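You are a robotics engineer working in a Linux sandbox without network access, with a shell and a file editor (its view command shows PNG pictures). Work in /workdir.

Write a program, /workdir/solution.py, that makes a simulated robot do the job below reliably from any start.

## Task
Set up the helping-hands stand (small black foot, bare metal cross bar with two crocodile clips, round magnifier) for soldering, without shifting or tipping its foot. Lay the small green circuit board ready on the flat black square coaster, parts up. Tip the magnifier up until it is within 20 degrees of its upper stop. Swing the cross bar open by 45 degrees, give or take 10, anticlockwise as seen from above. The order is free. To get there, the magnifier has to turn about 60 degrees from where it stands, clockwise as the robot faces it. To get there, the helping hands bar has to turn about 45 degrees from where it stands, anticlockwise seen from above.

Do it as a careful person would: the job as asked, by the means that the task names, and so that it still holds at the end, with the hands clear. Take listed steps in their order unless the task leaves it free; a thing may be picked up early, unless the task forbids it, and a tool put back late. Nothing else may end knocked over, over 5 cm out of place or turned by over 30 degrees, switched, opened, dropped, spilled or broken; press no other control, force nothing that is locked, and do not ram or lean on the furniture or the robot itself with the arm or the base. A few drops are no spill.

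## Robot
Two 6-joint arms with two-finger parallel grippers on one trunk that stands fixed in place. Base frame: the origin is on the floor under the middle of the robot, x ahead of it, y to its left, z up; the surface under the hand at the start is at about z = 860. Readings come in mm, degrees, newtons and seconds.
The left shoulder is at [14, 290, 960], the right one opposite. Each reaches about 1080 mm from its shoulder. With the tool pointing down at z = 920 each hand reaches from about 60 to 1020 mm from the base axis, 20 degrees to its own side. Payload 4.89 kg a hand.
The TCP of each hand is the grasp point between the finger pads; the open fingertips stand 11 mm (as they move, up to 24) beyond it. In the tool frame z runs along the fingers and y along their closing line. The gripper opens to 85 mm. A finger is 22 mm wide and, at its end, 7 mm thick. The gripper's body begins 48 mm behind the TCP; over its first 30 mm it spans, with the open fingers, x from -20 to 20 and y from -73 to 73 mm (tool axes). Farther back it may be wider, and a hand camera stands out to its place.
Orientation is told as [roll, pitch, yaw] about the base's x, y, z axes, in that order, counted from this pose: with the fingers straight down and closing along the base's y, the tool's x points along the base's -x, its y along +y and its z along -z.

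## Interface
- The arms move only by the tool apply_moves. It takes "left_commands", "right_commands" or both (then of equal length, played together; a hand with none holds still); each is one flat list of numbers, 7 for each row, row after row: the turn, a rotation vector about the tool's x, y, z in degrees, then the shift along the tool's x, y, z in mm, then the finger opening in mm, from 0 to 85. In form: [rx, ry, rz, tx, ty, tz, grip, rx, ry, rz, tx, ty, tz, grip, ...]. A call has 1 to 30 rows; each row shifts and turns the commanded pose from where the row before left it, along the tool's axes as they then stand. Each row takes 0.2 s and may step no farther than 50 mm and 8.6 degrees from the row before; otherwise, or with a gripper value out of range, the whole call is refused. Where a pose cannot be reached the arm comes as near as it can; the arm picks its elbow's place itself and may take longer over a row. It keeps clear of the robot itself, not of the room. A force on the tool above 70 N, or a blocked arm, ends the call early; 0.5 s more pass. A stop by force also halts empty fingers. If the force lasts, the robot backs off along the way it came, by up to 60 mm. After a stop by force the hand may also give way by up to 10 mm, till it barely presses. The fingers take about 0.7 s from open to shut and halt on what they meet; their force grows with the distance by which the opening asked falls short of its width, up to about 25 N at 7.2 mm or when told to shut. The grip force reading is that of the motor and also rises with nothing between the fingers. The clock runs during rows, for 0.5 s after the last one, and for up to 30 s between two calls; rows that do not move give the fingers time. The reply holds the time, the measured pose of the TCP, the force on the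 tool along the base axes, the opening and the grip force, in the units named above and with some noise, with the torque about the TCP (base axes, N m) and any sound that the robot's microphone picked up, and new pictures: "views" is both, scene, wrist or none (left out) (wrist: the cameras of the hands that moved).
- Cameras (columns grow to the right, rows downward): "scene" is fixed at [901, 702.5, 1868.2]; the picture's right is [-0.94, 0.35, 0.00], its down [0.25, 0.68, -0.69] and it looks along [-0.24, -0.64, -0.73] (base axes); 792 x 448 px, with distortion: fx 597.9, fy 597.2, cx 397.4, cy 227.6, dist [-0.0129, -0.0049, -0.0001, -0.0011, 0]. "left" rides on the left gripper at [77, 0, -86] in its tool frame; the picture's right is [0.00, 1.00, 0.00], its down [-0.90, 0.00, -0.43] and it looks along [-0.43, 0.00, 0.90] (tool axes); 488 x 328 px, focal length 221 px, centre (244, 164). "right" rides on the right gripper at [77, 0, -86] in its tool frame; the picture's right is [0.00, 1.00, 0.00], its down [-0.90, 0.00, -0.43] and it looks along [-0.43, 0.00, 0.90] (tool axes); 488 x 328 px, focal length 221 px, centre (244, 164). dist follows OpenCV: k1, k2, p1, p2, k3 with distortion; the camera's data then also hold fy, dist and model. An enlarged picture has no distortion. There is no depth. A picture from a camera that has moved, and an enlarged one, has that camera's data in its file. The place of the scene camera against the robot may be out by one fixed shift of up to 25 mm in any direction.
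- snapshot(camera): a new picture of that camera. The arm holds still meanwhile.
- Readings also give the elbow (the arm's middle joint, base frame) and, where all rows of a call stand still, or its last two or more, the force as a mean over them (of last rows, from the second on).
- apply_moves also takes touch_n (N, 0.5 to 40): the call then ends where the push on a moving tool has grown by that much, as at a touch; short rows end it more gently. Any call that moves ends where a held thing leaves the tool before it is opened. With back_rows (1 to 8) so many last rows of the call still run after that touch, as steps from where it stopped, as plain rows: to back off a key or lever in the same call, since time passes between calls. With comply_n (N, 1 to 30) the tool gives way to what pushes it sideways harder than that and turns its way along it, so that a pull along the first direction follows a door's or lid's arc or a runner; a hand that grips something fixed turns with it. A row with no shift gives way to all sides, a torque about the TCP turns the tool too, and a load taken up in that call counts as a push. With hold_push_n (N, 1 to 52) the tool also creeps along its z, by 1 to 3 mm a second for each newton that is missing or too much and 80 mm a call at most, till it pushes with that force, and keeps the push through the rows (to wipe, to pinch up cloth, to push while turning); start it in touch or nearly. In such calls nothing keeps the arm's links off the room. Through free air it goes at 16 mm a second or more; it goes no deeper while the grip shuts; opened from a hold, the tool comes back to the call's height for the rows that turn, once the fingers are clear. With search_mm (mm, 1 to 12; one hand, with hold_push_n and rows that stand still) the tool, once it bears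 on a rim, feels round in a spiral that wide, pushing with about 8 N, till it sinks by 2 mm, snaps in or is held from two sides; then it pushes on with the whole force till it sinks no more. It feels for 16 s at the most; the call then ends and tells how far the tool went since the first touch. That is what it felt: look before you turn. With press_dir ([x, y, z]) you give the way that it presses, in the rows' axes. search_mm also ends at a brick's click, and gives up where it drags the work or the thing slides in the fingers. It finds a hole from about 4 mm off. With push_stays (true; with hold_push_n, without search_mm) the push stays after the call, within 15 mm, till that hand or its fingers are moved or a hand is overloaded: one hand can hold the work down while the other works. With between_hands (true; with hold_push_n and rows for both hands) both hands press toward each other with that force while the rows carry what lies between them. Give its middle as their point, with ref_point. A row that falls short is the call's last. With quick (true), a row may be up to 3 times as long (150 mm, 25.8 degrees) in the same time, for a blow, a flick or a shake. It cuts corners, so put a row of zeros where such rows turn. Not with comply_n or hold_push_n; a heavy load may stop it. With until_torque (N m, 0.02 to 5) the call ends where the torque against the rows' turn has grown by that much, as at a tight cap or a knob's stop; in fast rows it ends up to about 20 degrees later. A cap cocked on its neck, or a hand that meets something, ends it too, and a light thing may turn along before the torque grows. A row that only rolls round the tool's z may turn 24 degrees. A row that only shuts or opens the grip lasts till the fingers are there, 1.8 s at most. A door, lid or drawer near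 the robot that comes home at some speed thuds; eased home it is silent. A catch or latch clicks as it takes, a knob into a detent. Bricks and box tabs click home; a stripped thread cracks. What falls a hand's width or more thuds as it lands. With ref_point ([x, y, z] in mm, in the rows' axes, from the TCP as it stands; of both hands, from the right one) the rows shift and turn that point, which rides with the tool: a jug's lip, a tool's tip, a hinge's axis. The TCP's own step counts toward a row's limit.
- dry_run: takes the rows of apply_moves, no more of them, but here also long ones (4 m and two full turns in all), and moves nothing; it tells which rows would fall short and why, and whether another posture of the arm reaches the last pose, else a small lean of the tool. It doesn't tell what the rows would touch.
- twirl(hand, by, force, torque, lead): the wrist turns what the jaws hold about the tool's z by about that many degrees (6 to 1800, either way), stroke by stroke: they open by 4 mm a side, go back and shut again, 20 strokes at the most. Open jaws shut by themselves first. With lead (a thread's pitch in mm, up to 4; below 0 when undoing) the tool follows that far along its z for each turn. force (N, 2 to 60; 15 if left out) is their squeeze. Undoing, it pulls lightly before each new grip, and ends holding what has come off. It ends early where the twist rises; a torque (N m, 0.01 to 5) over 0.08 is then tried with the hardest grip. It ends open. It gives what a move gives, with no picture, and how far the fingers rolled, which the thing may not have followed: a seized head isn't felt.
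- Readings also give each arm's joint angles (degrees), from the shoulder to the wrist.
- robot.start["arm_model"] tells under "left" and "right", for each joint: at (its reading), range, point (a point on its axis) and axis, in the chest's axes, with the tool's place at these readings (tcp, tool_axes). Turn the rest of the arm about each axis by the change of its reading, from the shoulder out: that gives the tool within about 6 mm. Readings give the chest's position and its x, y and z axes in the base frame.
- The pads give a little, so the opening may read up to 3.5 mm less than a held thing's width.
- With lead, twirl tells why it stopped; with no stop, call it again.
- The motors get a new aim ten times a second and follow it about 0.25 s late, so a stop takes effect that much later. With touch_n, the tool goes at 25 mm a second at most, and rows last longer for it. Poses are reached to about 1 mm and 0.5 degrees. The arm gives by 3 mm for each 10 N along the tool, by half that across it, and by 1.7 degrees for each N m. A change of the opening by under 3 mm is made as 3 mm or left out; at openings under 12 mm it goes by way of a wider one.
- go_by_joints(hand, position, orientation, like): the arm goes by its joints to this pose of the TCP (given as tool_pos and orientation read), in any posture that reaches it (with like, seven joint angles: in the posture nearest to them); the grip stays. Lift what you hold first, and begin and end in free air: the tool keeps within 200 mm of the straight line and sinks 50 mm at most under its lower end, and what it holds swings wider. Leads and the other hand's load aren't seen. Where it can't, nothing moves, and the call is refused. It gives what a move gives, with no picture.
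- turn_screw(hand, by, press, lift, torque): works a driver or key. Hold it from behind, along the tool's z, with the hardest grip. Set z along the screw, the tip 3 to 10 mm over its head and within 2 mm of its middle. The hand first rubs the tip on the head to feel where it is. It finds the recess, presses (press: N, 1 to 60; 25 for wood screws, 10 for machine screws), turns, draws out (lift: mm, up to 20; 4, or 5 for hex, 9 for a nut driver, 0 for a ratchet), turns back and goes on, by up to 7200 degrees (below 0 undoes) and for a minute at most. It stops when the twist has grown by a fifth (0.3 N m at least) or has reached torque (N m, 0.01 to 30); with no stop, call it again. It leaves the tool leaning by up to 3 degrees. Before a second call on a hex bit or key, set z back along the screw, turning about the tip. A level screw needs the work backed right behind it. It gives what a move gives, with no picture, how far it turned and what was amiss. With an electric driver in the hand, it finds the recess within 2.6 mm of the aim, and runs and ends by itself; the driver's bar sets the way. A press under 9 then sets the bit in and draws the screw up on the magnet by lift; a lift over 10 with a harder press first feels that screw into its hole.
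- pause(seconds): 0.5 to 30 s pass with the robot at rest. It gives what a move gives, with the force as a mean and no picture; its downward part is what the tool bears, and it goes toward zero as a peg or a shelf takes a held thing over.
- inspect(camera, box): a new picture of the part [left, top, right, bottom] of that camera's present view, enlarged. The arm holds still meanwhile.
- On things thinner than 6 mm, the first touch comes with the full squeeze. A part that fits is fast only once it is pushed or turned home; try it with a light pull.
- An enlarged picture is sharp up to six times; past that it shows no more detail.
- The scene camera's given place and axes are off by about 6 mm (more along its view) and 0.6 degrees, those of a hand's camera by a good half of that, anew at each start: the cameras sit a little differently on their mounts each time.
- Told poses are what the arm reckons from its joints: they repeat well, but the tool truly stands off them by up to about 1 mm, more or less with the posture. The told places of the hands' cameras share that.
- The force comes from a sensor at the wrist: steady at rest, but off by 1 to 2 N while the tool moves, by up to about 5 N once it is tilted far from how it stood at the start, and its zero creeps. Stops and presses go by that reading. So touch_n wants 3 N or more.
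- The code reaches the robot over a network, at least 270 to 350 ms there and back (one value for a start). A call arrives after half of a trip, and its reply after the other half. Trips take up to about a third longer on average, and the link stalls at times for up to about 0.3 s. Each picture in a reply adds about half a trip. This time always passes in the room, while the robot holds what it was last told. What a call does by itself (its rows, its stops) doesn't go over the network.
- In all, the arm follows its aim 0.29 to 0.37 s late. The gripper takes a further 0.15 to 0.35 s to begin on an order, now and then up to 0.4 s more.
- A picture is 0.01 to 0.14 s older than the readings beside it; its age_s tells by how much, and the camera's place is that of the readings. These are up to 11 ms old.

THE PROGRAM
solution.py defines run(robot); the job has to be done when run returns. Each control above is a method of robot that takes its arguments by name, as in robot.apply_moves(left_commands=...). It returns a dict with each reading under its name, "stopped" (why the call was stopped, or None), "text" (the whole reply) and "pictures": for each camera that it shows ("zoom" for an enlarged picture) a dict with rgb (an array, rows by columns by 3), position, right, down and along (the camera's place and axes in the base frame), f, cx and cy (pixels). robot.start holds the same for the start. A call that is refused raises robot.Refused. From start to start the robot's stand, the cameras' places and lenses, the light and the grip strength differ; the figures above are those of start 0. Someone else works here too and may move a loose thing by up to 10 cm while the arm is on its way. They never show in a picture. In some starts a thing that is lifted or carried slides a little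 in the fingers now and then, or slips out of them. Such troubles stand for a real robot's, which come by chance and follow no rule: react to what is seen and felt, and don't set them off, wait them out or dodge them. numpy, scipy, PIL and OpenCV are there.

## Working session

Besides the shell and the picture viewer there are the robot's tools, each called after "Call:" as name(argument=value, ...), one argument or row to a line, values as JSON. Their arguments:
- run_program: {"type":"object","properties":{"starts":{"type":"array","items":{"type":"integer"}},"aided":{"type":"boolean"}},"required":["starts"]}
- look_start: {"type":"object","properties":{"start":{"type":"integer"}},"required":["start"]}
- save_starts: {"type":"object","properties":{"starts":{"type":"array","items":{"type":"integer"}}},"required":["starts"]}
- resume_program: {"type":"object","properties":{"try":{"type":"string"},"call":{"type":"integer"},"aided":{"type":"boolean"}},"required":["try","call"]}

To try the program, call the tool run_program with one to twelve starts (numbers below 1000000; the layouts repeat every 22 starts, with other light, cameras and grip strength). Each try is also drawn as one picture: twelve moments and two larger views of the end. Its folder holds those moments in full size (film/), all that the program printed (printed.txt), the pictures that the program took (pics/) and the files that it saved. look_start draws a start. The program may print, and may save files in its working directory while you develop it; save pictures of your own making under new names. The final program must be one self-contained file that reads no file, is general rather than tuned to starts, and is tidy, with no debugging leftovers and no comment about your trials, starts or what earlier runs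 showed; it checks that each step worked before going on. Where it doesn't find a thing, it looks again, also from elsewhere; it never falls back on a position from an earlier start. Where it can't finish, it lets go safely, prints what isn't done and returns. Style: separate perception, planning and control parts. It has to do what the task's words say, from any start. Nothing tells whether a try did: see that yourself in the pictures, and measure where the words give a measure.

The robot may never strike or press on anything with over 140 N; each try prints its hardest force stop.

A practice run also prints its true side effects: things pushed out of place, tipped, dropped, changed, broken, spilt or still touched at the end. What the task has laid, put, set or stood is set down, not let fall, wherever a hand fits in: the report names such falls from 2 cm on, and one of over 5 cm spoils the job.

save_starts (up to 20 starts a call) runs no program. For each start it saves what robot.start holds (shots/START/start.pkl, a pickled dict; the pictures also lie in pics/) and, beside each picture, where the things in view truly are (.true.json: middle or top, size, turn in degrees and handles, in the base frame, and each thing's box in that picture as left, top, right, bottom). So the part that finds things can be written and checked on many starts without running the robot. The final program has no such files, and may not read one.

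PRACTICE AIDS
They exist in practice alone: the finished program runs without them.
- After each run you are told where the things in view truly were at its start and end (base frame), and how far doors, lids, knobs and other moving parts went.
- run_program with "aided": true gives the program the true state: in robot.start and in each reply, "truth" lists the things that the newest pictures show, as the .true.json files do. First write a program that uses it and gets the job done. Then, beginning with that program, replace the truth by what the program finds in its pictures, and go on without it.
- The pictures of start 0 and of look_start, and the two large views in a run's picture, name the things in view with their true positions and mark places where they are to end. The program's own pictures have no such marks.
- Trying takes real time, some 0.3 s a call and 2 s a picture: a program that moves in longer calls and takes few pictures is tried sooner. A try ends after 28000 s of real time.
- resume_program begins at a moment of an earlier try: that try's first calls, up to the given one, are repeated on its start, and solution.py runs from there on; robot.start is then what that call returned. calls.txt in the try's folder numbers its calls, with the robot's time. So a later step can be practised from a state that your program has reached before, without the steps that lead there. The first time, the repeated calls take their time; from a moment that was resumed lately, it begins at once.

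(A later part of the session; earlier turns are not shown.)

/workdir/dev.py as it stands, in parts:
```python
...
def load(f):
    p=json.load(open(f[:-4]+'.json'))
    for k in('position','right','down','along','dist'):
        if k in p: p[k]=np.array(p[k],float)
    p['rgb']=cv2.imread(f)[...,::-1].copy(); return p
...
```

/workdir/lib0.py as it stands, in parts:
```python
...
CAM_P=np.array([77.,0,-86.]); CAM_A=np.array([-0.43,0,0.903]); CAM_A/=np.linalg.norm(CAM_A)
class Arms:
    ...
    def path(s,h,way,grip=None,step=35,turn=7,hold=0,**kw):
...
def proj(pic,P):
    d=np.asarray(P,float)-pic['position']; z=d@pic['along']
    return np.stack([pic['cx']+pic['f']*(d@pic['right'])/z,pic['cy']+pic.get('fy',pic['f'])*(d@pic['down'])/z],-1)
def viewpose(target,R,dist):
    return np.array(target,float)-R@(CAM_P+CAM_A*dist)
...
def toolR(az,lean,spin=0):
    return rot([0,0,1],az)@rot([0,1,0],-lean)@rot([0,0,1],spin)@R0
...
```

Call:
run_program(
  starts=[0,1,2,3,4,5],
  aided=true,
)

```text
start 0: the program ran to its end; ended at 113 s after 89 calls; force stops 0; side effects: none; picture: runs/013_start0/film.png
truly, at the start (base frame, mm): green circuit board middle [725.0, -130.0, 867.0], turned -90.0 degrees; circuit board coaster middle [872.0, 53.0, 861.0], turned -57.0 degrees; magnifier middle [850.0, -32.0, 992.0], turned to -0.0 degrees (shut -40.0, open 70.0); helping hands bar middle [842.0, -81.0, 942.0], turned to 0.0 degrees (shut -90.0, open 90.0); laptop lid middle [678.0, -373.0, 985.0], turned to 101.8 degrees (shut 0.0, open 135.0); ctrl key middle [525.0, -244.0, 871.0], slid to -0.0 (shut 0.0, open 1.0); shift key middle [544.0, -254.0, 871.0], slid to -0.0 (shut 0.0, open 1.0); fn key middle [524.0, -266.0, 871.0], slid to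 -0.0 (shut 0.0, open 1.0); caps key middle [564.0, -249.0, 871.0], slid to -0.0 (shut 0.0, open 1.0); rig wire middle [588.0, -52.0, 916.0]; tab key middle [583.0, -247.0, 871.0], slid to -0.0 (shut 0.0, open 1.0); menu key middle [524.0, -285.0, 871.0], slid to -0.0 (shut 0.0, open 1.0); z key middle [544.0, -285.0, 871.0], slid to -0.0 (shut 0.0, open 1.0); a key middle [563.0, -276.0, 871.0], slid to -0.0 (shut 0.0, open 1.0); q key middle [583.0, -271.0, 871.0], slid to -0.0 (shut 0.0, open 1.0); tick key middle [603.0, -242.0, 871.0], slid to -0.0 (shut 0.0, open 1.0)
truly, at the end (base frame, mm): green circuit board middle [712.0, -131.0, 867.0], turned -93.0 degrees; circuit board coaster middle [872.0, 53.0, 861.0], turned -57.0 degrees; magnifier middle [827.0, -72.0, 1005.0], turned to 58.6 degrees (shut -40.0, open 70.0); helping hands bar middle [833.0, -81.0, 942.0], turned to 42.7 degrees (shut -90.0, open 90.0); crocodile clip jaw middle [851.0, -81.0, 952.0], turned to -0.0 degrees (shut 0.0, open 25.0); crocodile clip middle [855.0, -87.0, 948.0], turned to -0.3 degrees (shut -50.0, open 50.0); crocodile clip middle [791.0, -61.0, 919.0], turned to -0.2 degrees (shut -50.0, open 50.0); crocodile clip jaw middle [783.0, -61.0, 919.0], turned to -0.0 degrees (shut 0.0, open 25.0); rig wire middle [726.0, 74.0, 901.0]; encoder wire middle [737.0, 80.0, 887.0]; sleeve offcut middle [799.0, -11.0, 861.0], turned -45.0 degrees; gear motor middle [750.0, 78.0, 872.0], turned -115.0 degrees; rig wire middle [671.0, -30.0, 911.0]; helping hands stand middle [839.0, -86.0, 893.0], turned -95.0 degrees; rig wire middle [675.0, -26.0, 899.0]; rig wire middle [668.0, -38.0, 898.0]
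truly, parts that move: magnifier turns from -40 (shut) to 70 (open) degrees: -0 at the start, -11.9 to 59.1 on the way, 58.6 at the end; helping hands bar turns from -90 (shut) to 90 (open) degrees: 0 at the start, 0 to 42.7 on the way, 42.7 at the end; laptop lid turns from 0 (shut) to 135 (open) degrees: 101.8 at the start, 101.8 to 101.8 on the way, 101.8 at the end; ctrl key slides from 0 (shut) to 1 (open) mm: -0 at the start, -0 to -0 on the way, -0 at the end; shift key slides from 0 (shut) to 1 (open) mm: -0 at the start, -0 to -0 on the way, -0 at the end; fn key slides from 0 (shut) to 1 (open) mm: -0 at the start, -0 to -0 on the way, -0 at the end; caps key slides from 0 (shut) to 1 (open) mm: -0 at the start, -0 to -0 on the way, -0 at the end; tab key slides from 0 (shut) to 1 (open) mm: -0 at the start, -0 to -0 on the way, -0 at the end
(39.6, 0.1) {'name': 'green circuit board', 'centre': [712.0, -131.0, 867.0], 'size': [80.0, 55.0, 15.0], 'yaw': -93.0, 'tilt': 0, 'foot_top_z': [860.0, 875.0]}
[{'name': 'helping hands stand', 'centre': [839.0, -86.0, 893.0], 'size': [50.0, 48.0, 66.0], 'yaw': -95.0, 'tilt': 0, 'foot_top_z': [860.0, 926.0]}, {'name': 'helping hands bar', 'centre': [833.0, -81.0, 942.0], 'moves': 'turns', 'axis': [0.0, 0.0, 1.0], 'pivot': [839.0, -87.0, 938.0], 'now': 42.7, 'shut_open': [-90.0, 90.0]}]

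start 1: the program ran to its end; ended at 117 s after 89 calls; force stops 0; side effects: none; picture: runs/013_start1/film.png
truly, at the start (base frame, mm): green circuit board middle [725.0, -80.0, 867.0], turned -90.0 degrees; circuit board coaster middle [871.0, 103.0, 861.0], turned -57.0 degrees; magnifier middle [850.0, 18.0, 992.0], turned to -0.0 degrees (shut -40.0, open 70.0); helping hands bar middle [842.0, -31.0, 942.0], turned to 0.0 degrees (shut -90.0, open 90.0); emergency stop button middle [656.0, 223.0, 925.0], slid to 0.0 (shut 0.0, open 5.0); gear motor middle [519.0, 216.0, 872.0], turned 97.0 degrees; rig wire middle [563.0, 148.0, 879.0]; fuse holder middle [580.0, 268.0, 876.0], turned -20.0 degrees; rig wire middle [568.0, 147.0, 879.0]; encoder wire middle [529.0, 167.0, 871.0]; encoder wire middle [527.0, 173.0, 868.0]; ctrl key middle [525.0, -194.0, 871.0], slid to -0.0 (shut 0.0, open 1.0); wired two-way connector middle [543.0, 271.0, 864.0], turned 80.0 degrees; wired five-way connector middle [552.0, 177.0, 864.0], turned -96.0 degrees; rig wire middle [579.0, 126.0, 877.0]; fn key middle [524.0, -215.0, 871.0], slid to -0.0 (shut 0.0, open 1.0)
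truly, at the end (base frame, mm): green circuit board middle [870.0, 103.0, 870.0], turned -57.0 degrees; circuit board coaster middle [872.0, 103.0, 861.0], turned -57.0 degrees; magnifier middle [831.0, -25.0, 1005.0], turned to 59.8 degrees (shut -40.0, open 70.0); helping hands bar middle [836.0, -33.0, 942.0], turned to 45.3 degrees (shut -90.0, open 90.0); crocodile clip jaw middle [853.0, -34.0, 952.0], turned to -0.0 degrees (shut 0.0, open 25.0); crocodile clip middle [857.0, -39.0, 948.0], turned to -0.2 degrees (shut -50.0, open 50.0); crocodile clip middle [793.0, -12.0, 919.0], turned to -0.1 degrees (shut -50.0, open 50.0); crocodile clip jaw middle [786.0, -12.0, 919.0], turned to -0.0 degrees (shut 0.0, open 25.0); rig wire middle [731.0, 116.0, 901.0]; sleeve offcut middle [799.0, 39.0, 861.0], turned -45.0 degrees; encoder wire middle [737.0, 130.0, 887.0]; helping hands stand middle [842.0, -38.0, 893.0], turned -98.0 degrees; gear motor middle [750.0, 128.0, 872.0], turned -115.0 degrees; fume extractor switch middle [795.0, 249.0, 949.0], turned to -12.0 degrees (shut -12.0, open 12.0); empty bag middle [964.0, 53.0, 872.0], turned -152.0 degrees; soldering iron middle [918.0, 233.0, 919.0], turned -83.0 degrees
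truly, parts that move: magnifier turns from -40 (shut) to 70 (open) degrees: -0 at the start, -0.1 to 59.9 on the way, 59.8 at the end; helping hands bar turns from -90 (shut) to 90 (open) degrees: 0 at the start, -0.3 to 45.3 on the way, 45.3 at the end; emergency stop button slides from 0 (shut) to 5 (open) mm: 0 at the start, 0 to 0 on the way, 0 at the end; ctrl key slides from 0 (shut) to 1 (open) mm: -0 at the start, -0 to -0 on the way, -0 at the end; fn key slides from 0 (shut) to 1 (open) mm: -0 at the start, -0 to -0 on the way, -0 at the end; motor rig switch turns from -12 (shut) to 12 (open) degrees: -12 at the start, -12 to -12 on the way, -12 at the end; fume extractor switch turns from -12 (shut) to 12 (open) degrees: -12 at the start, -12 to -12 on the way, -12 at the end; crocodile clip jaw turns from 0 (shut) to 25 (open) degrees: -0 at the start, -0 to -0 on the way, -0 at the end
(54.9, 26.7) {'name': 'green circuit board', 'centre': [870.0, 104.0, 907.0], 'size': [80.0, 55.0, 15.0], 'yaw': -57.0, 'tilt': 0, 'foot_top_z': [900.0, 915.0]}
STOP stopped in row 6 (left hand): the force on the tool changed by as much as was asked; the commanded p [868.6 105.7 884.2]
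[{'name': 'helping hands stand', 'centre': [842.0, -38.0, 893.0], 'size': [50.0, 48.0, 66.0], 'yaw': -98.0, 'tilt': 0, 'foot_top_z': [860.0, 926.0]}, {'name': 'helping hands bar', 'centre': [836.0, -33.0, 942.0], 'moves': 'turns', 'axis': [0.0, 0.0, 1.0], 'pivot': [842.0, -39.0, 938.0], 'now': 45.3, 'shut_open': [-90.0, 90.0]}]

start 2: the program ran to its end; ended at 115 s after 89 calls; force stops 0; side effects: none; picture: runs/013_start2/film.png
truly, at the start (base frame, mm): green circuit board middle [675.0, -130.0, 867.0], turned -90.0 degrees; circuit board coaster middle [821.0, 53.0, 861.0], turned -57.0 degrees; magnifier middle [800.0, -32.0, 992.0], turned to -0.0 degrees (shut -40.0, open 70.0); helping hands bar middle [792.0, -81.0, 942.0], turned to 0.0 degrees (shut -90.0, open 90.0); emergency stop button middle [606.0, 173.0, 925.0], slid to 0.0 (shut 0.0, open 5.0); laptop lid middle [628.0, -373.0, 985.0], turned to 101.8 degrees (shut 0.0, open 135.0); fuse holder middle [530.0, 218.0, 876.0], turned -20.0 degrees; emergency stop switch middle [606.0, 173.0, 887.0], turned -96.0 degrees; standing screwdriver middle [562.0, 335.0, 929.0], turned -65.0 degrees; fume extractor middle [698.0, 244.0, 930.0], turned -51.0 degrees; connector lever middle [490.0, 219.0, 869.0], turned to -0.0 degrees (shut 0.0, open 85.0); connector lever middle [491.0, 224.0, 869.0], turned to -0.0 degrees (shut 0.0, open 85.0); connector lever middle [567.0, 208.0, 869.0], turned to -0.0 degrees (shut 0.0, open 85.0); gear motor middle [469.0, 166.0, 872.0], turned 97.0 degrees; connector lever middle [568.0, 174.0, 869.0], turned to -0.0 degrees (shut 0.0, open 85.0); connector lever middle [574.0, 172.0, 869.0], turned to -0.0 degrees (shut 0.0, open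 85.0)
truly, at the end (base frame, mm): green circuit board middle [822.0, 53.0, 870.0], turned -57.0 degrees; circuit board coaster middle [821.0, 53.0, 861.0], turned -57.0 degrees; magnifier middle [782.0, -77.0, 1005.0], turned to 60.2 degrees (shut -40.0, open 70.0); helping hands bar middle [787.0, -86.0, 942.0], turned to 40.2 degrees (shut -90.0, open 90.0); crocodile clip jaw middle [804.0, -86.0, 952.0], turned to -0.0 degrees (shut 0.0, open 25.0); crocodile clip middle [808.0, -92.0, 948.0], turned to -0.2 degrees (shut -50.0, open 50.0); crocodile clip middle [744.0, -65.0, 919.0], turned to -0.1 degrees (shut -50.0, open 50.0); crocodile clip jaw middle [736.0, -65.0, 919.0], turned to -0.0 degrees (shut 0.0, open 25.0); rig wire middle [681.0, 66.0, 901.0]; motor shaft middle [735.0, 64.0, 872.0], turned to -0.0 degrees (shut 0.0, open 360.0); sleeve offcut middle [749.0, -11.0, 861.0], turned -45.0 degrees; encoder wire middle [687.0, 80.0, 887.0]; helping hands stand middle [792.0, -90.0, 893.0], turned -93.0 degrees; gear motor middle [700.0, 78.0, 872.0], turned -115.0 degrees; fume extractor switch middle [745.0, 199.0, 949.0], turned to -12.0 degrees (shut -12.0, open 12.0); empty bag middle [914.0, 3.0, 872.0], turned -152.0 degrees
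truly, parts that move: magnifier turns from -40 (shut) to 70 (open) degrees: -0 at the start, -0 to 61.3 on the way, 60.2 at the end; helping hands bar turns from -90 (shut) to 90 (open) degrees: 0 at the start, 0 to 40.2 on the way, 40.2 at the end; emergency stop button slides from 0 (shut) to 5 (open) mm: 0 at the start, 0 to 0 on the way, 0 at the end; laptop lid turns from 0 (shut) to 135 (open) degrees: 101.8 at the start, 101.8 to 101.8 on the way, 101.8 at the end; connector lever turns from 0 (shut) to 85 (open) degrees: -0 at the start, -0 to -0 on the way, -0 at the end; connector lever turns from 0 (shut) to 85 (open) degrees: -0 at the start, -0 to -0 on the way, -0 at the end; connector lever turns from 0 (shut) to 85 (open) degrees: -0 at the start, -0 to -0 on the way, -0 at the end; connector lever turns from 0 (shut) to 85 (open) degrees: -0 at the start, -0 to -0 on the way, -0 at the end
(54.8, 26.1) {'name': 'green circuit board', 'centre': [822.0, 53.0, 907.0], 'size': [80.0, 55.0, 15.0], 'yaw': -57.0, 'tilt': 0, 'foot_top_z': [900.0, 915.0]}
STOP stopped in row 6 (left hand): the force on the tool changed by as much as was asked; the commanded p [818.8  56.  884. ]
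[{'name': 'helping hands stand', 'centre': [792.0, -90.0, 893.0], 'size': [50.0, 48.0, 66.0], 'yaw': -93.0, 'tilt': 0, 'foot_top_z': [860.0, 926.0]}, {'name': 'helping hands bar', 'centre': [787.0, -86.0, 942.0], 'moves': 'turns', 'axis': [0.0, 0.0, 1.0], 'pivot': [793.0, -91.0, 938.0], 'now': 40.2, 'shut_open': [-90.0, 90.0]}]

start 3: the program ran to its end; ended at 116 s after 89 calls; force stops 0; side effects: none; picture: runs/013_start3/film.png
truly, at the start (base frame, mm): green circuit board middle [725.0, -30.0, 867.0], turned -90.0 degrees; circuit board coaster middle [872.0, 153.0, 861.0], turned -57.0 degrees; magnifier middle [850.0, 68.0, 992.0], turned to -0.0 degrees (shut -40.0, open 70.0); helping hands bar middle [842.0, 19.0, 942.0], turned to 0.0 degrees (shut -90.0, open 90.0); laptop lid middle [678.0, -273.0, 985.0], turned to 101.8 degrees (shut 0.0, open 135.0); alt key middle [524.0, -204.0, 871.0], slid to -0.0 (shut 0.0, open 1.0); x key middle [544.0, -204.0, 871.0], slid to -0.0 (shut 0.0, open 1.0); menu key middle [524.0, -185.0, 871.0], slid to -0.0 (shut 0.0, open 1.0); c key middle [543.0, -224.0, 871.0], slid to -0.0 (shut 0.0, open 1.0); z key middle [544.0, -185.0, 871.0], slid to -0.0 (shut 0.0, open 1.0); v key middle [543.0, -243.0, 871.0], slid to -0.0 (shut 0.0, open 1.0); d key middle [563.0, -214.0, 871.0], slid to -0.0 (shut 0.0, open 1.0); fn key middle [524.0, -166.0, 871.0], slid to -0.0 (shut 0.0, open 1.0); s key middle [563.0, -195.0, 871.0], slid to -0.0 (shut 0.0, open 1.0); f key middle [563.0, -233.0, 871.0], slid to -0.0 (shut 0.0, open 1.0); space key middle [524.0, -262.0, 871.0], slid to -0.0 (shut 0.0, open 1.0)
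truly, at the end (base frame, mm): green circuit board middle [872.0, 153.0, 870.0], turned -57.0 degrees; circuit board coaster middle [872.0, 153.0, 861.0], turned -57.0 degrees; magnifier middle [831.0, 24.0, 1005.0], turned to 60.5 degrees (shut -40.0, open 70.0); helping hands bar middle [836.0, 15.0, 942.0], turned to 44.5 degrees (shut -90.0, open 90.0); crocodile clip jaw middle [853.0, 15.0, 952.0], turned to -0.0 degrees (shut 0.0, open 25.0); crocodile clip middle [858.0, 9.0, 948.0], turned to -0.2 degrees (shut -50.0, open 50.0); crocodile clip middle [794.0, 36.0, 919.0], turned to -0.1 degrees (shut -50.0, open 50.0); crocodile clip jaw middle [786.0, 36.0, 919.0], turned to -0.0 degrees (shut 0.0, open 25.0); rig wire middle [731.0, 166.0, 901.0]; sleeve offcut middle [799.0, 89.0, 861.0], turned -45.0 degrees; encoder wire middle [737.0, 180.0, 887.0]; helping hands stand middle [842.0, 11.0, 893.0], turned -97.0 degrees; gear motor middle [750.0, 178.0, 872.0], turned -115.0 degrees; fume extractor switch middle [795.0, 299.0, 949.0], turned to -12.0 degrees (shut -12.0, open 12.0); empty bag middle [964.0, 102.0, 872.0], turned -152.0 degrees; soldering iron middle [918.0, 283.0, 919.0], turned -83.0 degrees
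truly, parts that move: magnifier turns from -40 (shut) to 70 (open) degrees: -0 at the start, -0 to 60.7 on the way, 60.5 at the end; helping hands bar turns from -90 (shut) to 90 (open) degrees: 0 at the start, -0.1 to 44.5 on the way, 44.5 at the end; laptop lid turns from 0 (shut) to 135 (open) degrees: 101.8 at the start, 101.8 to 101.8 on the way, 101.8 at the end; alt key slides from 0 (shut) to 1 (open) mm: -0 at the start, -0 to -0 on the way, -0 at the end; x key slides from 0 (shut) to 1 (open) mm: -0 at the start, -0 to -0 on the way, -0 at the end; menu key slides from 0 (shut) to 1 (open) mm: -0 at the start, -0 to -0 on the way, -0 at the end; c key slides from 0 (shut) to 1 (open) mm: -0 at the start, -0 to -0 on the way, -0 at the end; z key slides from 0 (shut) to 1 (open) mm: -0 at the start, -0 to -0 on the way, -0 at the end
(54.7, 36.5) {'name': 'green circuit board', 'centre': [872.0, 153.0, 906.0], 'size': [80.0, 55.0, 15.0], 'yaw': -57.0, 'tilt': 0, 'foot_top_z': [899.0, 914.0]}
STOP stopped in row 6 (left hand): the force on the tool changed by as much as was asked; the commanded p [870.  156.2 884.6]
[{'name': 'helping hands stand', 'centre': [842.0, 11.0, 893.0], 'size': [50.0, 48.0, 66.0], 'yaw': -97.0, 'tilt': 0, 'foot_top_z': [860.0, 926.0]}, {'name': 'helping hands bar', 'centre': [836.0, 15.0, 942.0], 'moves': 'turns', 'axis': [0.0, 0.0, 1.0], 'pivot': [842.0, 10.0, 938.0], 'now': 44.5, 'shut_open': [-90.0, 90.0]}]

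start 4: the program ran to its end; ended at 117 s after 89 calls; force stops 0; side effects: none; picture: runs/013_start4/film.png
truly, at the start (base frame, mm): green circuit board middle [725.0, -130.0, 867.0], turned -90.0 degrees; circuit board coaster middle [871.0, 53.0, 861.0], turned -57.0 degrees; magnifier middle [850.0, -32.0, 992.0], turned to -0.0 degrees (shut -40.0, open 70.0); helping hands bar middle [842.0, -81.0, 942.0], turned to 0.0 degrees (shut -90.0, open 90.0); emergency stop button middle [656.0, 173.0, 925.0], slid to 0.0 (shut 0.0, open 5.0); laptop lid middle [678.0, -373.0, 985.0], turned to 101.8 degrees (shut 0.0, open 135.0); gear motor middle [519.0, 166.0, 872.0], turned 97.0 degrees; fuse holder middle [580.0, 218.0, 876.0], turned -20.0 degrees; motor shaft middle [483.0, 175.0, 872.0], turned to 0.0 degrees (shut 0.0, open 360.0); connector lever middle [540.0, 219.0, 869.0], turned to -0.0 degrees (shut 0.0, open 85.0); connector lever middle [541.0, 224.0, 869.0], turned to -0.0 degrees (shut 0.0, open 85.0); menu key middle [524.0, -285.0, 871.0], slid to -0.0 (shut 0.0, open 1.0); connector lever middle [556.0, 139.0, 869.0], turned to -0.0 degrees (shut 0.0, open 85.0); alt key middle [524.0, -304.0, 871.0], slid to -0.0 (shut 0.0, open 1.0); rig wire middle [563.0, 98.0, 879.0]; connector lever middle [556.0, 133.0, 869.0], turned to -0.0 degrees (shut 0.0, open 85.0)
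truly, at the end (base frame, mm): green circuit board middle [713.0, -131.0, 867.0], turned -90.0 degrees; circuit board coaster middle [871.0, 53.0, 861.0], turned -57.0 degrees; magnifier middle [827.0, -72.0, 1005.0], turned to 57.2 degrees (shut -40.0, open 70.0); helping hands bar middle [834.0, -82.0, 942.0], turned to 43.4 degrees (shut -90.0, open 90.0); crocodile clip jaw middle [851.0, -82.0, 952.0], turned to -0.0 degrees (shut 0.0, open 25.0); crocodile clip middle [855.0, -87.0, 948.0], turned to -0.3 degrees (shut -50.0, open 50.0); crocodile clip middle [791.0, -61.0, 919.0], turned to -0.2 degrees (shut -50.0, open 50.0); crocodile clip jaw middle [783.0, -61.0, 919.0], turned to -0.0 degrees (shut 0.0, open 25.0); rig wire middle [731.0, 66.0, 901.0]; motor shaft middle [785.0, 64.0, 872.0], turned to -0.0 degrees (shut 0.0, open 360.0); encoder wire middle [737.0, 80.0, 887.0]; sleeve offcut middle [799.0, -11.0, 861.0], turned -45.0 degrees; gear motor middle [750.0, 78.0, 872.0], turned -115.0 degrees; helping hands stand middle [839.0, -86.0, 893.0], turned -96.0 degrees; rig wire middle [698.0, 81.0, 872.0]; motor driver board middle [677.0, 4.0, 882.0], turned -103.0 degrees
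truly, parts that move: magnifier turns from -40 (shut) to 70 (open) degrees: -0 at the start, -11.6 to 57.4 on the way, 57.2 at the end; helping hands bar turns from -90 (shut) to 90 (open) degrees: 0 at the start, 0 to 44 on the way, 43.4 at the end; emergency stop button slides from 0 (shut) to 5 (open) mm: 0 at the start, 0 to 0 on the way, 0 at the end; laptop lid turns from 0 (shut) to 135 (open) degrees: 101.8 at the start, 101.8 to 101.8 on the way, 101.8 at the end; motor shaft turns from 0 (shut) to 360 (open) degrees: 0 at the start, 0 to 0 on the way, -0 at the end; connector lever turns from 0 (shut) to 85 (open) degrees: -0 at the start, -0 to -0 on the way, -0 at the end; connector lever turns from 0 (shut) to 85 (open) degrees: -0 at the start, -0 to -0 on the way, -0 at the end; menu key slides from 0 (shut) to 1 (open) mm: -0 at the start, -0 to -0 on the way, -0 at the end
(40.0, 0.0) {'name': 'green circuit board', 'centre': [713.0, -131.0, 867.0], 'size': [80.0, 55.0, 15.0], 'yaw': -90.0, 'tilt': 0, 'foot_top_z': [860.0, 875.0]}
[{'name': 'helping hands stand', 'centre': [839.0, -86.0, 893.0], 'size': [50.0, 48.0, 66.0], 'yaw': -96.0, 'tilt': 0, 'foot_top_z': [860.0, 926.0]}, {'name': 'helping hands bar', 'centre': [834.0, -82.0, 942.0], 'moves': 'turns', 'axis': [0.0, 0.0, 1.0], 'pivot': [840.0, -87.0, 938.0], 'now': 43.4, 'shut_open': [-90.0, 90.0]}]

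start 5: the program ran to its end; ended at 117 s after 89 calls; force stops 0; side effects: none; picture: runs/013_start5/film.png
truly, at the start (base frame, mm): green circuit board middle [725.0, -80.0, 867.0], turned -90.0 degrees; circuit board coaster middle [872.0, 103.0, 861.0], turned -57.0 degrees; magnifier middle [850.0, 18.0, 992.0], turned to -0.0 degrees (shut -40.0, open 70.0); helping hands bar middle [842.0, -31.0, 942.0], turned to 0.0 degrees (shut -90.0, open 90.0); laptop lid middle [678.0, -323.0, 985.0], turned to 101.8 degrees (shut 0.0, open 135.0); fn key middle [524.0, -216.0, 871.0], slid to -0.0 (shut 0.0, open 1.0); menu key middle [524.0, -235.0, 871.0], slid to -0.0 (shut 0.0, open 1.0); ctrl key middle [525.0, -194.0, 871.0], slid to -0.0 (shut 0.0, open 1.0); shift key middle [544.0, -204.0, 871.0], slid to -0.0 (shut 0.0, open 1.0); z key middle [544.0, -235.0, 871.0], slid to -0.0 (shut 0.0, open 1.0); alt key middle [524.0, -254.0, 871.0], slid to -0.0 (shut 0.0, open 1.0); a key middle [563.0, -226.0, 871.0], slid to -0.0 (shut 0.0, open 1.0); x key middle [544.0, -254.0, 871.0], slid to -0.0 (shut 0.0, open 1.0); caps key middle [564.0, -199.0, 871.0], slid to -0.0 (shut 0.0, open 1.0); s key middle [563.0, -245.0, 871.0], slid to -0.0 (shut 0.0, open 1.0); c key middle [543.0, -274.0, 871.0], slid to -0.0 (shut 0.0, open 1.0)
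truly, at the end (base frame, mm): green circuit board middle [871.0, 103.0, 870.0], turned -57.0 degrees; circuit board coaster middle [872.0, 103.0, 861.0], turned -57.0 degrees; magnifier middle [832.0, -27.0, 1005.0], turned to 60.2 degrees (shut -40.0, open 70.0); helping hands bar middle [837.0, -35.0, 942.0], turned to 42.6 degrees (shut -90.0, open 90.0); crocodile clip jaw middle [854.0, -35.0, 952.0], turned to -0.0 degrees (shut 0.0, open 25.0); crocodile clip middle [858.0, -41.0, 948.0], turned to -0.2 degrees (shut -50.0, open 50.0); crocodile clip middle [794.0, -14.0, 919.0], turned to -0.1 degrees (shut -50.0, open 50.0); crocodile clip jaw middle [786.0, -14.0, 919.0], turned to -0.0 degrees (shut 0.0, open 25.0); rig wire middle [731.0, 116.0, 901.0]; sleeve offcut middle [799.0, 39.0, 861.0], turned -45.0 degrees; encoder wire middle [737.0, 130.0, 887.0]; helping hands stand middle [842.0, -39.0, 893.0], turned -96.0 degrees; gear motor middle [750.0, 128.0, 872.0], turned -115.0 degrees; fume extractor switch middle [795.0, 249.0, 949.0], turned to -12.0 degrees (shut -12.0, open 12.0); empty bag middle [964.0, 52.0, 872.0], turned -152.0 degrees; soldering iron middle [918.0, 233.0, 919.0], turned -83.0 degrees
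truly, parts that move: magnifier turns from -40 (shut) to 70 (open) degrees: -0 at the start, -0.3 to 60.4 on the way, 60.2 at the end; helping hands bar turns from -90 (shut) to 90 (open) degrees: 0 at the start, 0 to 42.6 on the way, 42.6 at the end; laptop lid turns from 0 (shut) to 135 (open) degrees: 101.8 at the start, 101.8 to 101.8 on the way, 101.8 at the end; fn key slides from 0 (shut) to 1 (open) mm: -0 at the start, -0 to -0 on the way, -0 at the end; menu key slides from 0 (shut) to 1 (open) mm: -0 at the start, -0 to -0 on the way, -0 at the end; ctrl key slides from 0 (shut) to 1 (open) mm: -0 at the start, -0 to -0 on the way, -0 at the end; shift key slides from 0 (shut) to 1 (open) mm: -0 at the start, -0 to -0 on the way, -0 at the end; z key slides from 0 (shut) to 1 (open) mm: -0 at the start, -0 to -0 on the way, -0 at the end
(54.7, 31.9) {'name': 'green circuit board', 'centre': [871.0, 103.0, 906.0], 'size': [80.0, 55.0, 15.0], 'yaw': -57.0, 'tilt': 0, 'foot_top_z': [899.0, 914.0]}
STOP stopped in row 6 (left hand): the force on the tool changed by as much as was asked; the commanded p [869.5 106.  884.8]
[{'name': 'helping hands stand', 'centre': [842.0, -39.0, 893.0], 'size': [50.0, 48.0, 66.0], 'yaw': -96.0, 'tilt': 0, 'foot_top_z': [860.0, 926.0]}, {'name': 'helping hands bar', 'centre': [837.0, -35.0, 942.0], 'moves': 'turns', 'axis': [0.0, 0.0, 1.0], 'pivot': [842.0, -40.0, 938.0], 'now': 42.6, 'shut_open': [-90.0, 90.0]}]
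```

```bash
cd /workdir; python3 - <<'E'
from lib1 import *
np.set_printoptions(precision=1,suppress=True)
V=pickle.load(open('runs/013_start0/views.pkl','rb'))
O=np.array([842,-89,860.])
exp=[viewpose(O+[0,15,85],toolR(*a),240)+toolR(*a)@CAM_P for a in((-95,15),(-80,38),(-45,10),(-10,20),(-8,42))]
for e,v in zip(exp,[v for v in V if v[0]=='s0' and v[1]=='full']): print(v[2]['position']-e)
for e,v in zip([np.array(p)+R@CAM_P for p,R in(([600,160,1180],toolR(0,10,50)),([620,60,1160],toolR(0,15)),([640,60,1160],toolR(0,10,-70)))],[v for v in V if v[0]=='survey']): print(v[2]['position']-e)
E
ls runs/013_start0/pics | grep png | tr '\n' ' '
```

```text
[-22.2   5.8   8.3]
[-23.3   6.2   8.5]
[-19.6   2.2   5.8]
[-16.7  -0.4   4.1]
[-15.9  -0.2   3.1]
[ 0.7  1.  -1. ]
[ 0.9  0.6 -0.3]
[ 0.9  0.9 -0.6]
000_left.png 000_right.png 000_scene.png 003_left.png 006_left.png 008_left.png 011_left.png 012_zoom.png 013_zoom.png 015_left.png 016_zoom.png 017_zoom.png 020_left.png 021_zoom.png 022_zoom.png 024_left.png 025_zoom.png 026_zoom.png 029_left.png 030_zoom.png 031_zoom.png 033_left.png 045_left.png 046_zoom.png 047_zoom.png 049_left.png 050_zoom.png 051_zoom.png 054_left.png 055_zoom.png 056_zoom.png 058_left.png 059_zoom.png 062_left.png 068_left.png 071_left.png 073_left.png 080_left.png 081_zoom.png 085_left.png 086_zoom.png 095_left.png 096_zoom.png 097_zoom.png 099_left.png 100_zoom.png 101_zoom.png 104_left.png 105_zoom.png 106_zoom.png 
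```

```bash
cd /workdir; cat > show.py <<'E'
import pickle,sys,cv2,numpy as np
def sheet(ims,out,cols=4,scale=1.0):
    ims=[cv2.resize(i,None,fx=scale,fy=scale,interpolation=cv2.INTER_AREA if scale<1 else cv2.INTER_CUBIC) for i in ims]
    H=max(i.shape[0] for i in ims);W=max(i.shape[1] for i in ims);M=np.zeros((-(-len(ims)//cols)*H,cols*W,3),np.uint8)
    for k,i in enumerate(ims): M[k//cols*H:k//cols*H+i.shape[0],k%cols*W:k%cols*W+i.shape[1]]=i
    cv2.imwrite(out,M[...,::-1])
def lab(im,t):
    im=np.ascontiguousarray(im).copy();cv2.putText(im,str(t),(3,16),0,.55,(255,255,0),2);return im
E
python3 - <<'E'
import sys;sys.path.insert(0,'/workdir')
from show import *
V=pickle.load(open('/workdir/runs/013_start1/views.pkl','rb'))
sheet([lab(v[2]['rgb'],f'{i} {v[0]}') for i,v in enumerate(V) if v[1]=='full'][:24],'/workdir/v/a.png',4,.8)
E
```

```text
(no output)
```

View /workdir/v/a.png

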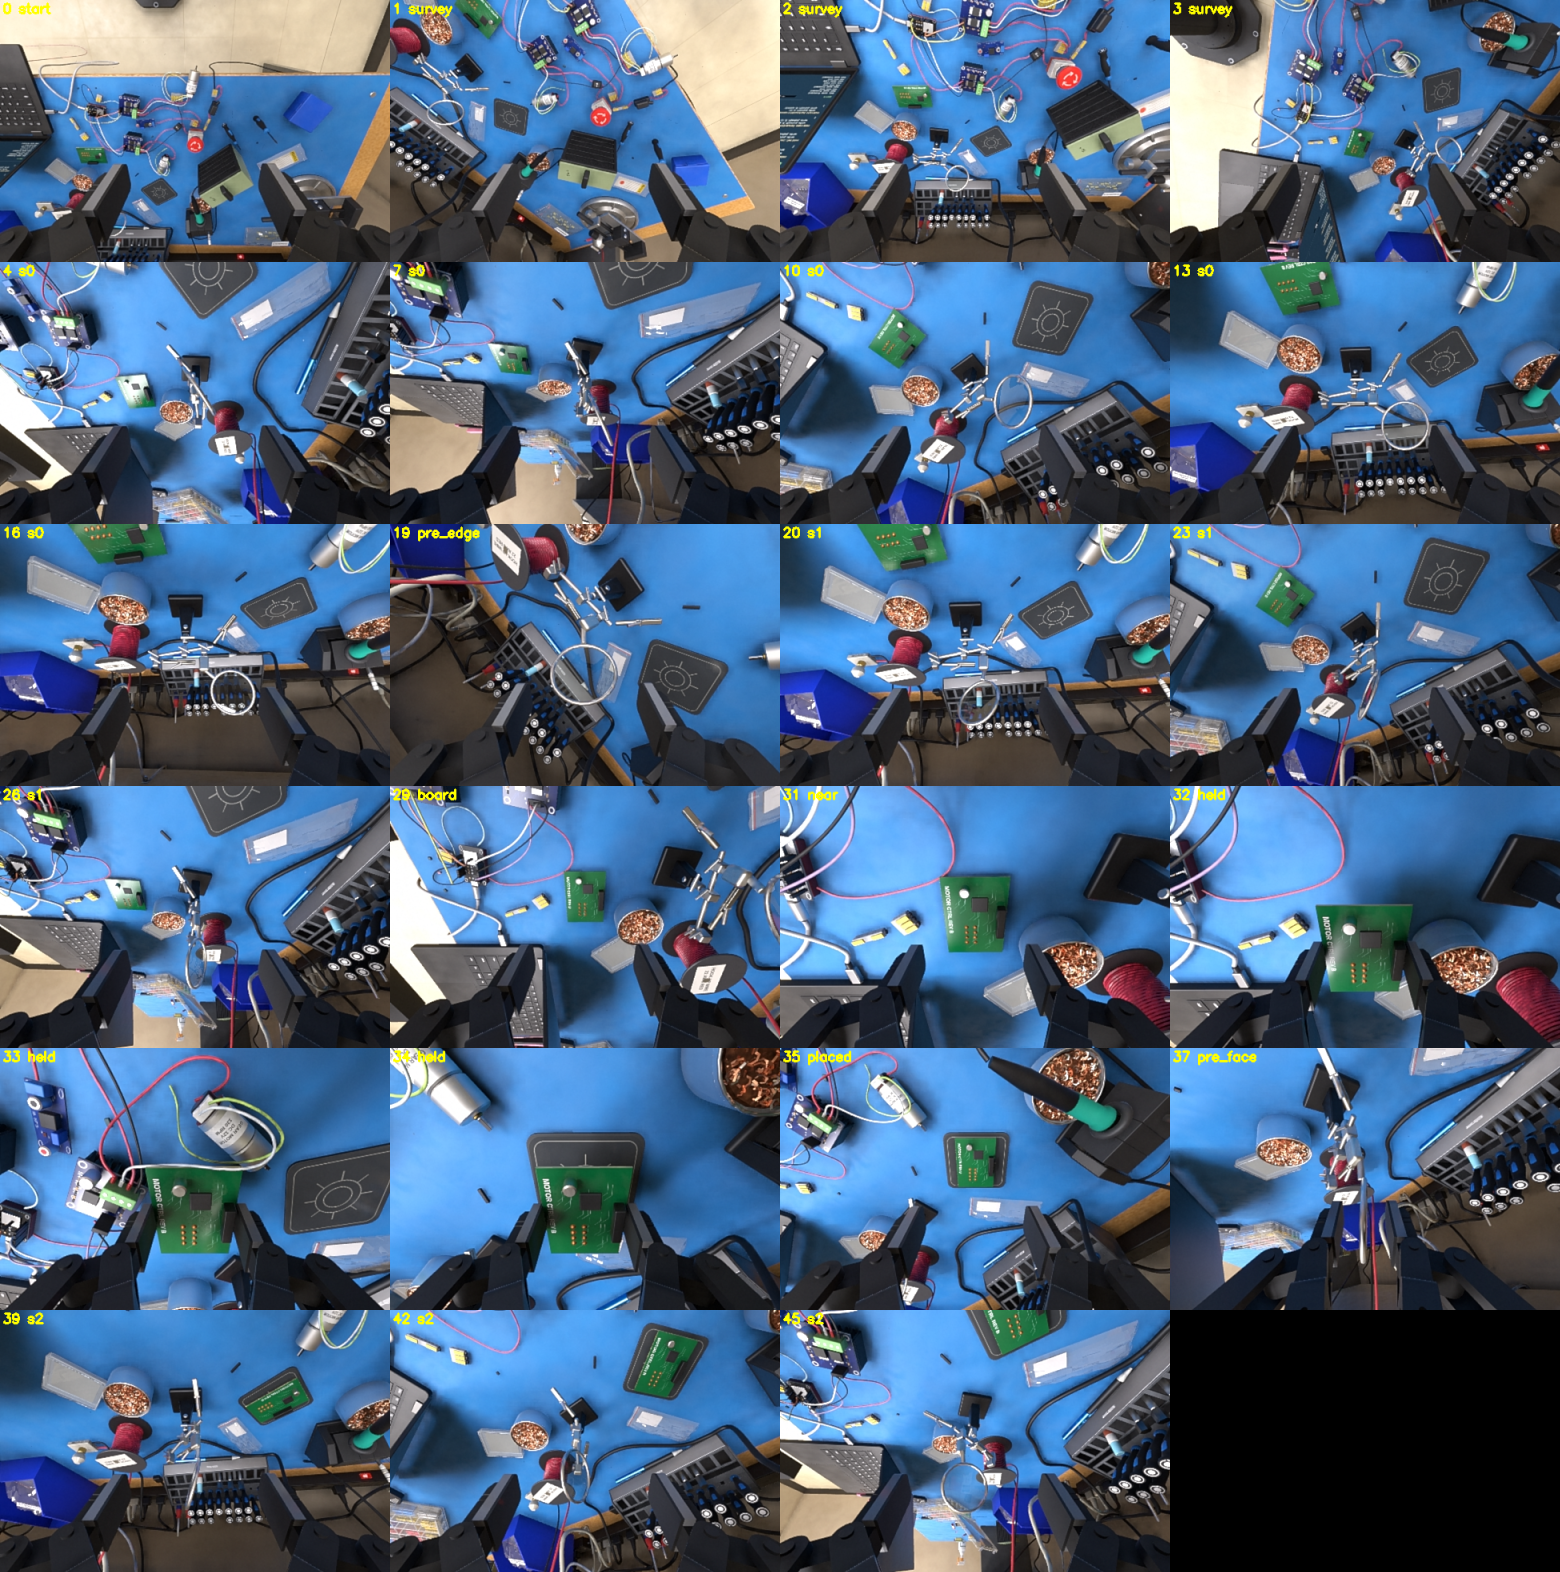

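```bash
cd /workdir; python3 - <<'E'
import pickle,numpy as np,json,cv2
from lib0 import proj
np.set_printoptions(precision=2,suppress=True,linewidth=200)
rows=[]
def matcol(rgb):
    p=rgb.reshape(-1,3)[::7].astype(float)+4
    c=np.log(p[:,2]/p[:,0]);d=np.log(p[:,2]/p[:,1])
    k=(c>.35)&(p[:,2]>70)
    return np.median(p[k],0)-4,k.mean()
for s in range(40):
    st=pickle.load(open(f'shots/{s}/start.pkl','rb'));pic=st['pictures']['left']
    off=np.array([[0,0,0],[0,50,0],[-50,0,0],[0,100,0]][s%4 if s<20 else (s-22)%4 if s>=22 else s-18])
    m,fr=matcol(pic['rgb']);out=[]
    for c,h in(([725,-130,865],18),([872,53,863],30),([828,-87,869],6)):
        g=np.stack(np.meshgrid(np.linspace(-h,h,7),np.linspace(-h,h,7),[0]),-1).reshape(-1,3)+c+off
        u=np.round(proj(pic,g)).astype(int)
        ok=(u[:,0]>0).all() and (u[:,0]<488).all() and (u[:,1]<328).all() and not((u[:,1]>200)&(abs(u[:,0]-244)>70)).any()
        out.append(np.median(pic['rgb'][u[:,1],u[:,0]],0) if ok else None)
    print(s,m,round(fr,2),*[o for o in out],round(pic['f'],1))
E
```

```text
0 [ 57.  99. 131.] 0.24 None [64. 53. 47.] None 221.3
1 [ 55. 116. 179.] 0.36 [ 53. 108.  66.] [59. 62. 66.] None 221.3
2 [ 54. 115. 170.] 0.46 [ 49. 108.  63.] None None 221.3
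3 [ 61. 122. 173.] 0.28 None [65. 63. 63.] [27. 24. 22.] 221.3
4 [ 45.  91. 129.] 0.38 None None None 221.3
5 [ 50. 104. 153.] 0.36 None [54. 56. 56.] None 221.3
6 [ 59. 116. 166.] 0.47 [ 45. 102.  56.] None None 221.3
7 [ 47.  99. 143.] 0.33 None [52. 55. 53.] None 221.3
8 [ 44.  93. 136.] 0.26 None [47. 47. 46.] None 221.3
9 [ 53. 108. 152.] 0.3 None [56. 55. 53.] None 221.3
10 [ 49. 101. 151.] 0.45 [44. 90. 50.] [46. 47. 48.] None 221.3
11 [ 53. 109. 161.] 0.28 None [60. 64. 64.] [18. 20. 22.] 221.3
12 [ 56. 119. 169.] 0.39 None [64. 67. 64.] None 221.3
13 [ 55. 119. 173.] 0.42 None None None 221.3
14 [ 71. 147. 210.] 0.37 None [73. 76. 74.] None 221.3
15 [ 52. 105. 151.] 0.33 None [62. 60. 58.] None 221.3
16 [ 42.  90. 133.] 0.26 None [45. 46. 45.] None 221.3
17 [ 50. 103. 144.] 0.36 None [56. 56. 52.] None 221.3
18 [ 51. 105. 146.] 0.33 None [54. 54. 50.] None 221.3
19 [ 44.  94. 142.] 0.33 [30. 87. 47.] [46. 49. 50.] None 221.3
20 [ 61. 124. 174.] 0.3 None [68. 69. 65.] None 221.3
21 [ 60. 120. 176.] 0.45 [ 54. 107.  60.] [61. 61. 62.] None 221.3
22 [ 51. 107. 155.] 0.45 [44. 89. 48.] None None 221.3
23 [ 57. 121. 174.] 0.34 None [60. 62. 61.] None 221.3
24 [ 64. 130. 181.] 0.51 [ 47. 115.  60.] None None 221.3
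25 [ 52. 110. 167.] 0.32 None [58. 62. 64.] None 221.3
26 [ 44.  94. 135.] 0.25 None [46. 47. 44.] None 221.3
27 [ 44.  89. 130.] 0.36 None [45. 45. 43.] None 221.3
28 [ 72. 150. 219.] 0.44 [ 85. 145.  92.] [75. 83. 82.] None 221.3
29 [ 55. 108. 161.] 0.28 None [59. 60. 61.] [27. 25. 25.] 221.3
30 [ 45.  95. 131.] 0.25 None [52. 55. 50.] None 221.3
31 [ 43.  93. 140.] 0.4 None None None 221.3
32 [ 67. 128. 177.] 0.44 [ 59. 107.  57.] [68. 66. 60.] None 221.3
33 [ 63. 130. 185.] 0.34 None [71. 76. 72.] None 221.3
34 [ 54. 108. 152.] 0.38 None [59. 58. 55.] None 221.3
35 [ 52. 107. 156.] 0.26 None [53. 54. 54.] None 221.3
36 [ 46.  98. 146.] 0.34 None [48. 51. 49.] None 221.3
37 [ 59. 122. 180.] 0.34 None [66. 74. 74.] None 221.3
38 [ 54. 119. 172.] 0.28 None [57. 60. 60.] None 221.3
39 [ 45.  91. 128.] 0.24 None [49. 49. 46.] None 221.3
```

```bash
cd /workdir; cat > per.py <<'E'
import itertools

import cv2
import numpy as np
from scipy.optimize import least_squares
from scipy.spatial.transform import Rotation

X, Y, Z = np.eye(3)


def turn(axis, degrees):
    return Rotation.from_rotvec(unit(axis) * np.radians(degrees)).as_matrix()


def unit(v):
    v = np.asarray(v, float)
    return v / np.maximum(np.linalg.norm(v, axis=-1, keepdims=True), 1e-9)


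MAT_COLOUR = np.array([53.0, 110.0, 158.0])


def white_balance(rgb):
    pixels = rgb.reshape(-1, 3)[::5].astype(float)
    red, green, blue = pixels.T
    mat = (blue > 1.6 * red + 10) & (blue > 70) & (green > 0.5 * blue) & (green < blue)
    return MAT_COLOUR / np.median(pixels[mat], axis=0) if mat.mean() > 0.02 else np.ones(3)


class View:
    def __init__(self, picture, mount, gains=None):
        self.raw = np.ascontiguousarray(picture["rgb"], np.uint8)
        self.gains = white_balance(self.raw) if gains is None else gains
        self.rgb = cv2.GaussianBlur((self.raw * self.gains).astype(np.float32), (0, 0), 0.7)
        self.told_eye = np.array(picture["position"], float)
        self.told_axes = np.array([picture[k] for k in ("right", "down", "along")], float).T
        self.f = float(picture["f"])
        self.centre = np.array([picture["cx"], picture["cy"]], float) - PIX
        self.remount(mount)

    def remount(self, mount):
        self.eye = self.told_eye + self.told_axes @ mount[:3]
        self.axes = self.told_axes @ Rotation.from_rotvec(mount[3:], degrees=True).as_matrix()

    def project(self, points):
        local = (points - self.eye) @ self.axes
        scale = self.f / np.maximum(local[..., 2], 1.0)
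        return self.centre + local[..., :2] * scale[..., None], scale

    def rays(self, pixels):
        return unit(np.c_[(pixels - self.centre) / self.f, np.ones(len(pixels))] @ self.axes.T)

    def contains(self, pixels, margin=1):
        size = np.array(self.raw.shape[1::-1])
        return ((pixels >= margin) & (pixels <= size - 1 - margin)).all(axis=-1)

    def colours(self, pixels):
        return cv2.remap(self.rgb, pixels.astype(np.float32), None, cv2.INTER_LINEAR, borderMode=cv2.BORDER_REPLICATE)

PIX=0.0
MOUNT_SPREAD = np.array([3.0, 3.0, 3.0, 0.3, 0.3, 0.3])

def ray_gaps(a, b, pa, pb):
    base = unit(b.eye - a.eye)
    ra, rb = a.rays(pa), b.rays(pb)
    na, nb = np.cross(base, ra), np.cross(base, rb)
    return a.f * (na * rb).sum(1) / np.sqrt((na ** 2 + nb ** 2).sum(1) + 1e-6)


def calibrate(views,dbg=False):
    sift = cv2.SIFT_create(contrastThreshold=0.02, enable_precise_upscale=True)
    features = []
    for view in views:
        keys, codes = sift.detectAndCompute(cv2.cvtColor(view.raw, cv2.COLOR_RGB2GRAY), None)
        features.append((np.array([k.pt for k in keys]), codes))
    pairs = []
    for i, j in itertools.combinations(range(len(views)), 2):
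        (pa, ca), (pb, cb) = features[i], features[j]
        good = [(m.queryIdx, m.trainIdx) for m, n in cv2.BFMatcher().knnMatch(ca, cb, k=2) if m.distance < 0.7 * n.distance]
        if len(good) < 8:
            continue
        pa, pb = pa[[g[0] for g in good]], pb[[g[1] for g in good]]
        keep = (np.abs(ray_gaps(views[i], views[j], pa, pb)) < 6) & (np.linalg.norm(pa - pb, axis=1) > 2)
        pairs.append((views[i], views[j], pa[keep], pb[keep]))

    def errors(mount):
        for view in views:
            view.remount(mount)
        return np.concatenate([ray_gaps(*pair) for pair in pairs] + [0.5 * mount / MOUNT_SPREAD])

    mount = np.zeros(6)
    for tolerance in (1.5, 0.4):
        res = least_squares(errors, mount, loss="cauchy", f_scale=tolerance, x_scale=MOUNT_SPREAD, diff_step=None)
        mount=res.x
    e=errors(mount)
    if dbg: print(len(e),'med %.2f'%np.median(abs(e)),'sd',np.sqrt(np.diag(np.linalg.inv(res.jac.T@res.jac)))*.35,end=' ')
    return mount
E
cat > t4.py <<'E'
import pickle,time,sys
import per
from per import *
np.set_printoptions(precision=2,suppress=True,linewidth=200)
for s in range(6):
  V=pickle.load(open(f'runs/013_start{s}/views.pkl','rb'))
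  for pix in (0,.5):
    per.PIX=pix
    for tags in(('survey','s0'),('s1','board','s2','pre_edge','pre_face')):
        vs=[View(v[2],np.zeros(6)) for v in V if v[0] in tags and v[1]=='full']
        t=time.time();print(s,pix,end=' ');m=calibrate(vs,True);print(m,'%.1f'%(time.time()-t))
E
python3 t4.py
```

```text
0 0 633 med 0.23 sd [0.25 0.5  0.6  0.04 0.03 0.04] [-3.75 -0.26 -2.14 -0.15  0.02 -0.33] 1.0
0 0 1077 med 0.31 sd [0.22 0.3  0.25 0.04 0.04 0.04] [-3.51 -0.7  -1.32 -0.12 -0.03 -0.33] 1.2
0 0.5 634 med 0.23 sd [0.25 0.49 0.6  0.04 0.03 0.04] [-4.15 -0.46 -2.07 -0.06 -0.06 -0.29] 1.0
0 0.5 1076 med 0.32 sd [0.22 0.31 0.26 0.04 0.04 0.04] [-3.7  -0.93 -1.13 -0.04 -0.11 -0.32] 1.3
1 0 502 med 0.25 sd [0.3  0.52 0.58 0.04 0.04 0.05] [ 0.77  0.2   4.59  0.02 -0.05  0.36] 0.9
1 0 691 med 0.31 sd [0.16 0.33 0.32 0.04 0.04 0.06] [ 1.76 -0.92  5.23 -0.07 -0.15  0.27] 0.9
1 0.5 499 med 0.25 sd [0.3  0.52 0.59 0.04 0.04 0.05] [ 0.37 -0.03  4.67  0.11 -0.13  0.4 ] 0.7
1 0.5 691 med 0.31 sd [0.16 0.33 0.33 0.04 0.04 0.06] [ 1.79 -1.29  5.44 -0.01 -0.27  0.3 ] 0.9
2 0 372 med 0.23 sd [0.36 0.56 0.68 0.05 0.05 0.06] [-1.4   0.83  7.51  0.24  0.22 -0.59] 0.5
2 0 559 med 0.32 sd [0.27 0.37 0.39 0.05 0.06 0.06] [-0.94  0.97  7.8   0.23  0.09 -0.54] 0.8
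2 0.5 376 med 0.24 sd [0.35 0.54 0.67 0.05 0.05 0.06] [-1.73  0.69  7.55  0.33  0.13 -0.55] 0.6
2 0.5 559 med 0.33 sd [0.27 0.38 0.39 0.05 0.06 0.06] [-1.18  0.67  7.87  0.3   0.02 -0.53] 0.7
3 0 384 med 0.25 sd [0.36 0.67 0.86 0.05 0.04 0.06] [ 0.15 -1.72  4.48  0.09  0.09 -0.23] 0.5
3 0 528 med 0.34 sd [0.28 0.45 0.36 0.06 0.06 0.08] [-0.31 -2.1   4.16  0.09  0.15 -0.26] 0.8
3 0.5 384 med 0.26 sd [0.37 0.7  0.9  0.05 0.04 0.06] [-0.28 -1.98  4.75  0.18  0.02 -0.2 ] 0.5
3 0.5 528 med 0.33 sd [0.29 0.42 0.35 0.05 0.06 0.07] [-0.46 -2.52  4.34  0.15  0.06 -0.23] 0.9
4 0 450 med 0.27 sd [0.33 0.64 0.76 0.05 0.04 0.05] [-1.76  3.99  2.45  0.2   0.14  0.01] 0.8
4 0 785 med 0.31 sd [0.28 0.38 0.37 0.04 0.05 0.05] [-1.14  4.57  2.34  0.34  0.13 -0.16] 1.1
4 0.5 451 med 0.26 sd [0.33 0.64 0.75 0.05 0.04 0.05] [-2.13  3.72  2.59  0.29  0.06  0.05] 0.9
4 0.5 784 med 0.30 sd [0.27 0.37 0.37 0.04 0.05 0.05] [-1.39  3.83  2.81  0.37  0.04 -0.1 ] 1.1
5 0 590 med 0.24 sd [0.24 0.5  0.58 0.04 0.03 0.04] [ 0.14  2.96 -0.07 -0.09 -0.07  0.04] 0.9
5 0 1008 med 0.28 sd [0.09 0.21 0.23 0.03 0.03 0.05] [-0.46  3.39 -0.11 -0.02  0.08 -0.14] 1.2
5 0.5 591 med 0.25 sd [0.25 0.5  0.59 0.04 0.03 0.04] [-0.19  2.69  0.01 -0.   -0.14  0.07] 0.9
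5 0.5 1004 med 0.28 sd [0.08 0.18 0.21 0.03 0.02 0.05] [-0.4   3.24 -0.05  0.07 -0.05 -0.14] 1.3
```

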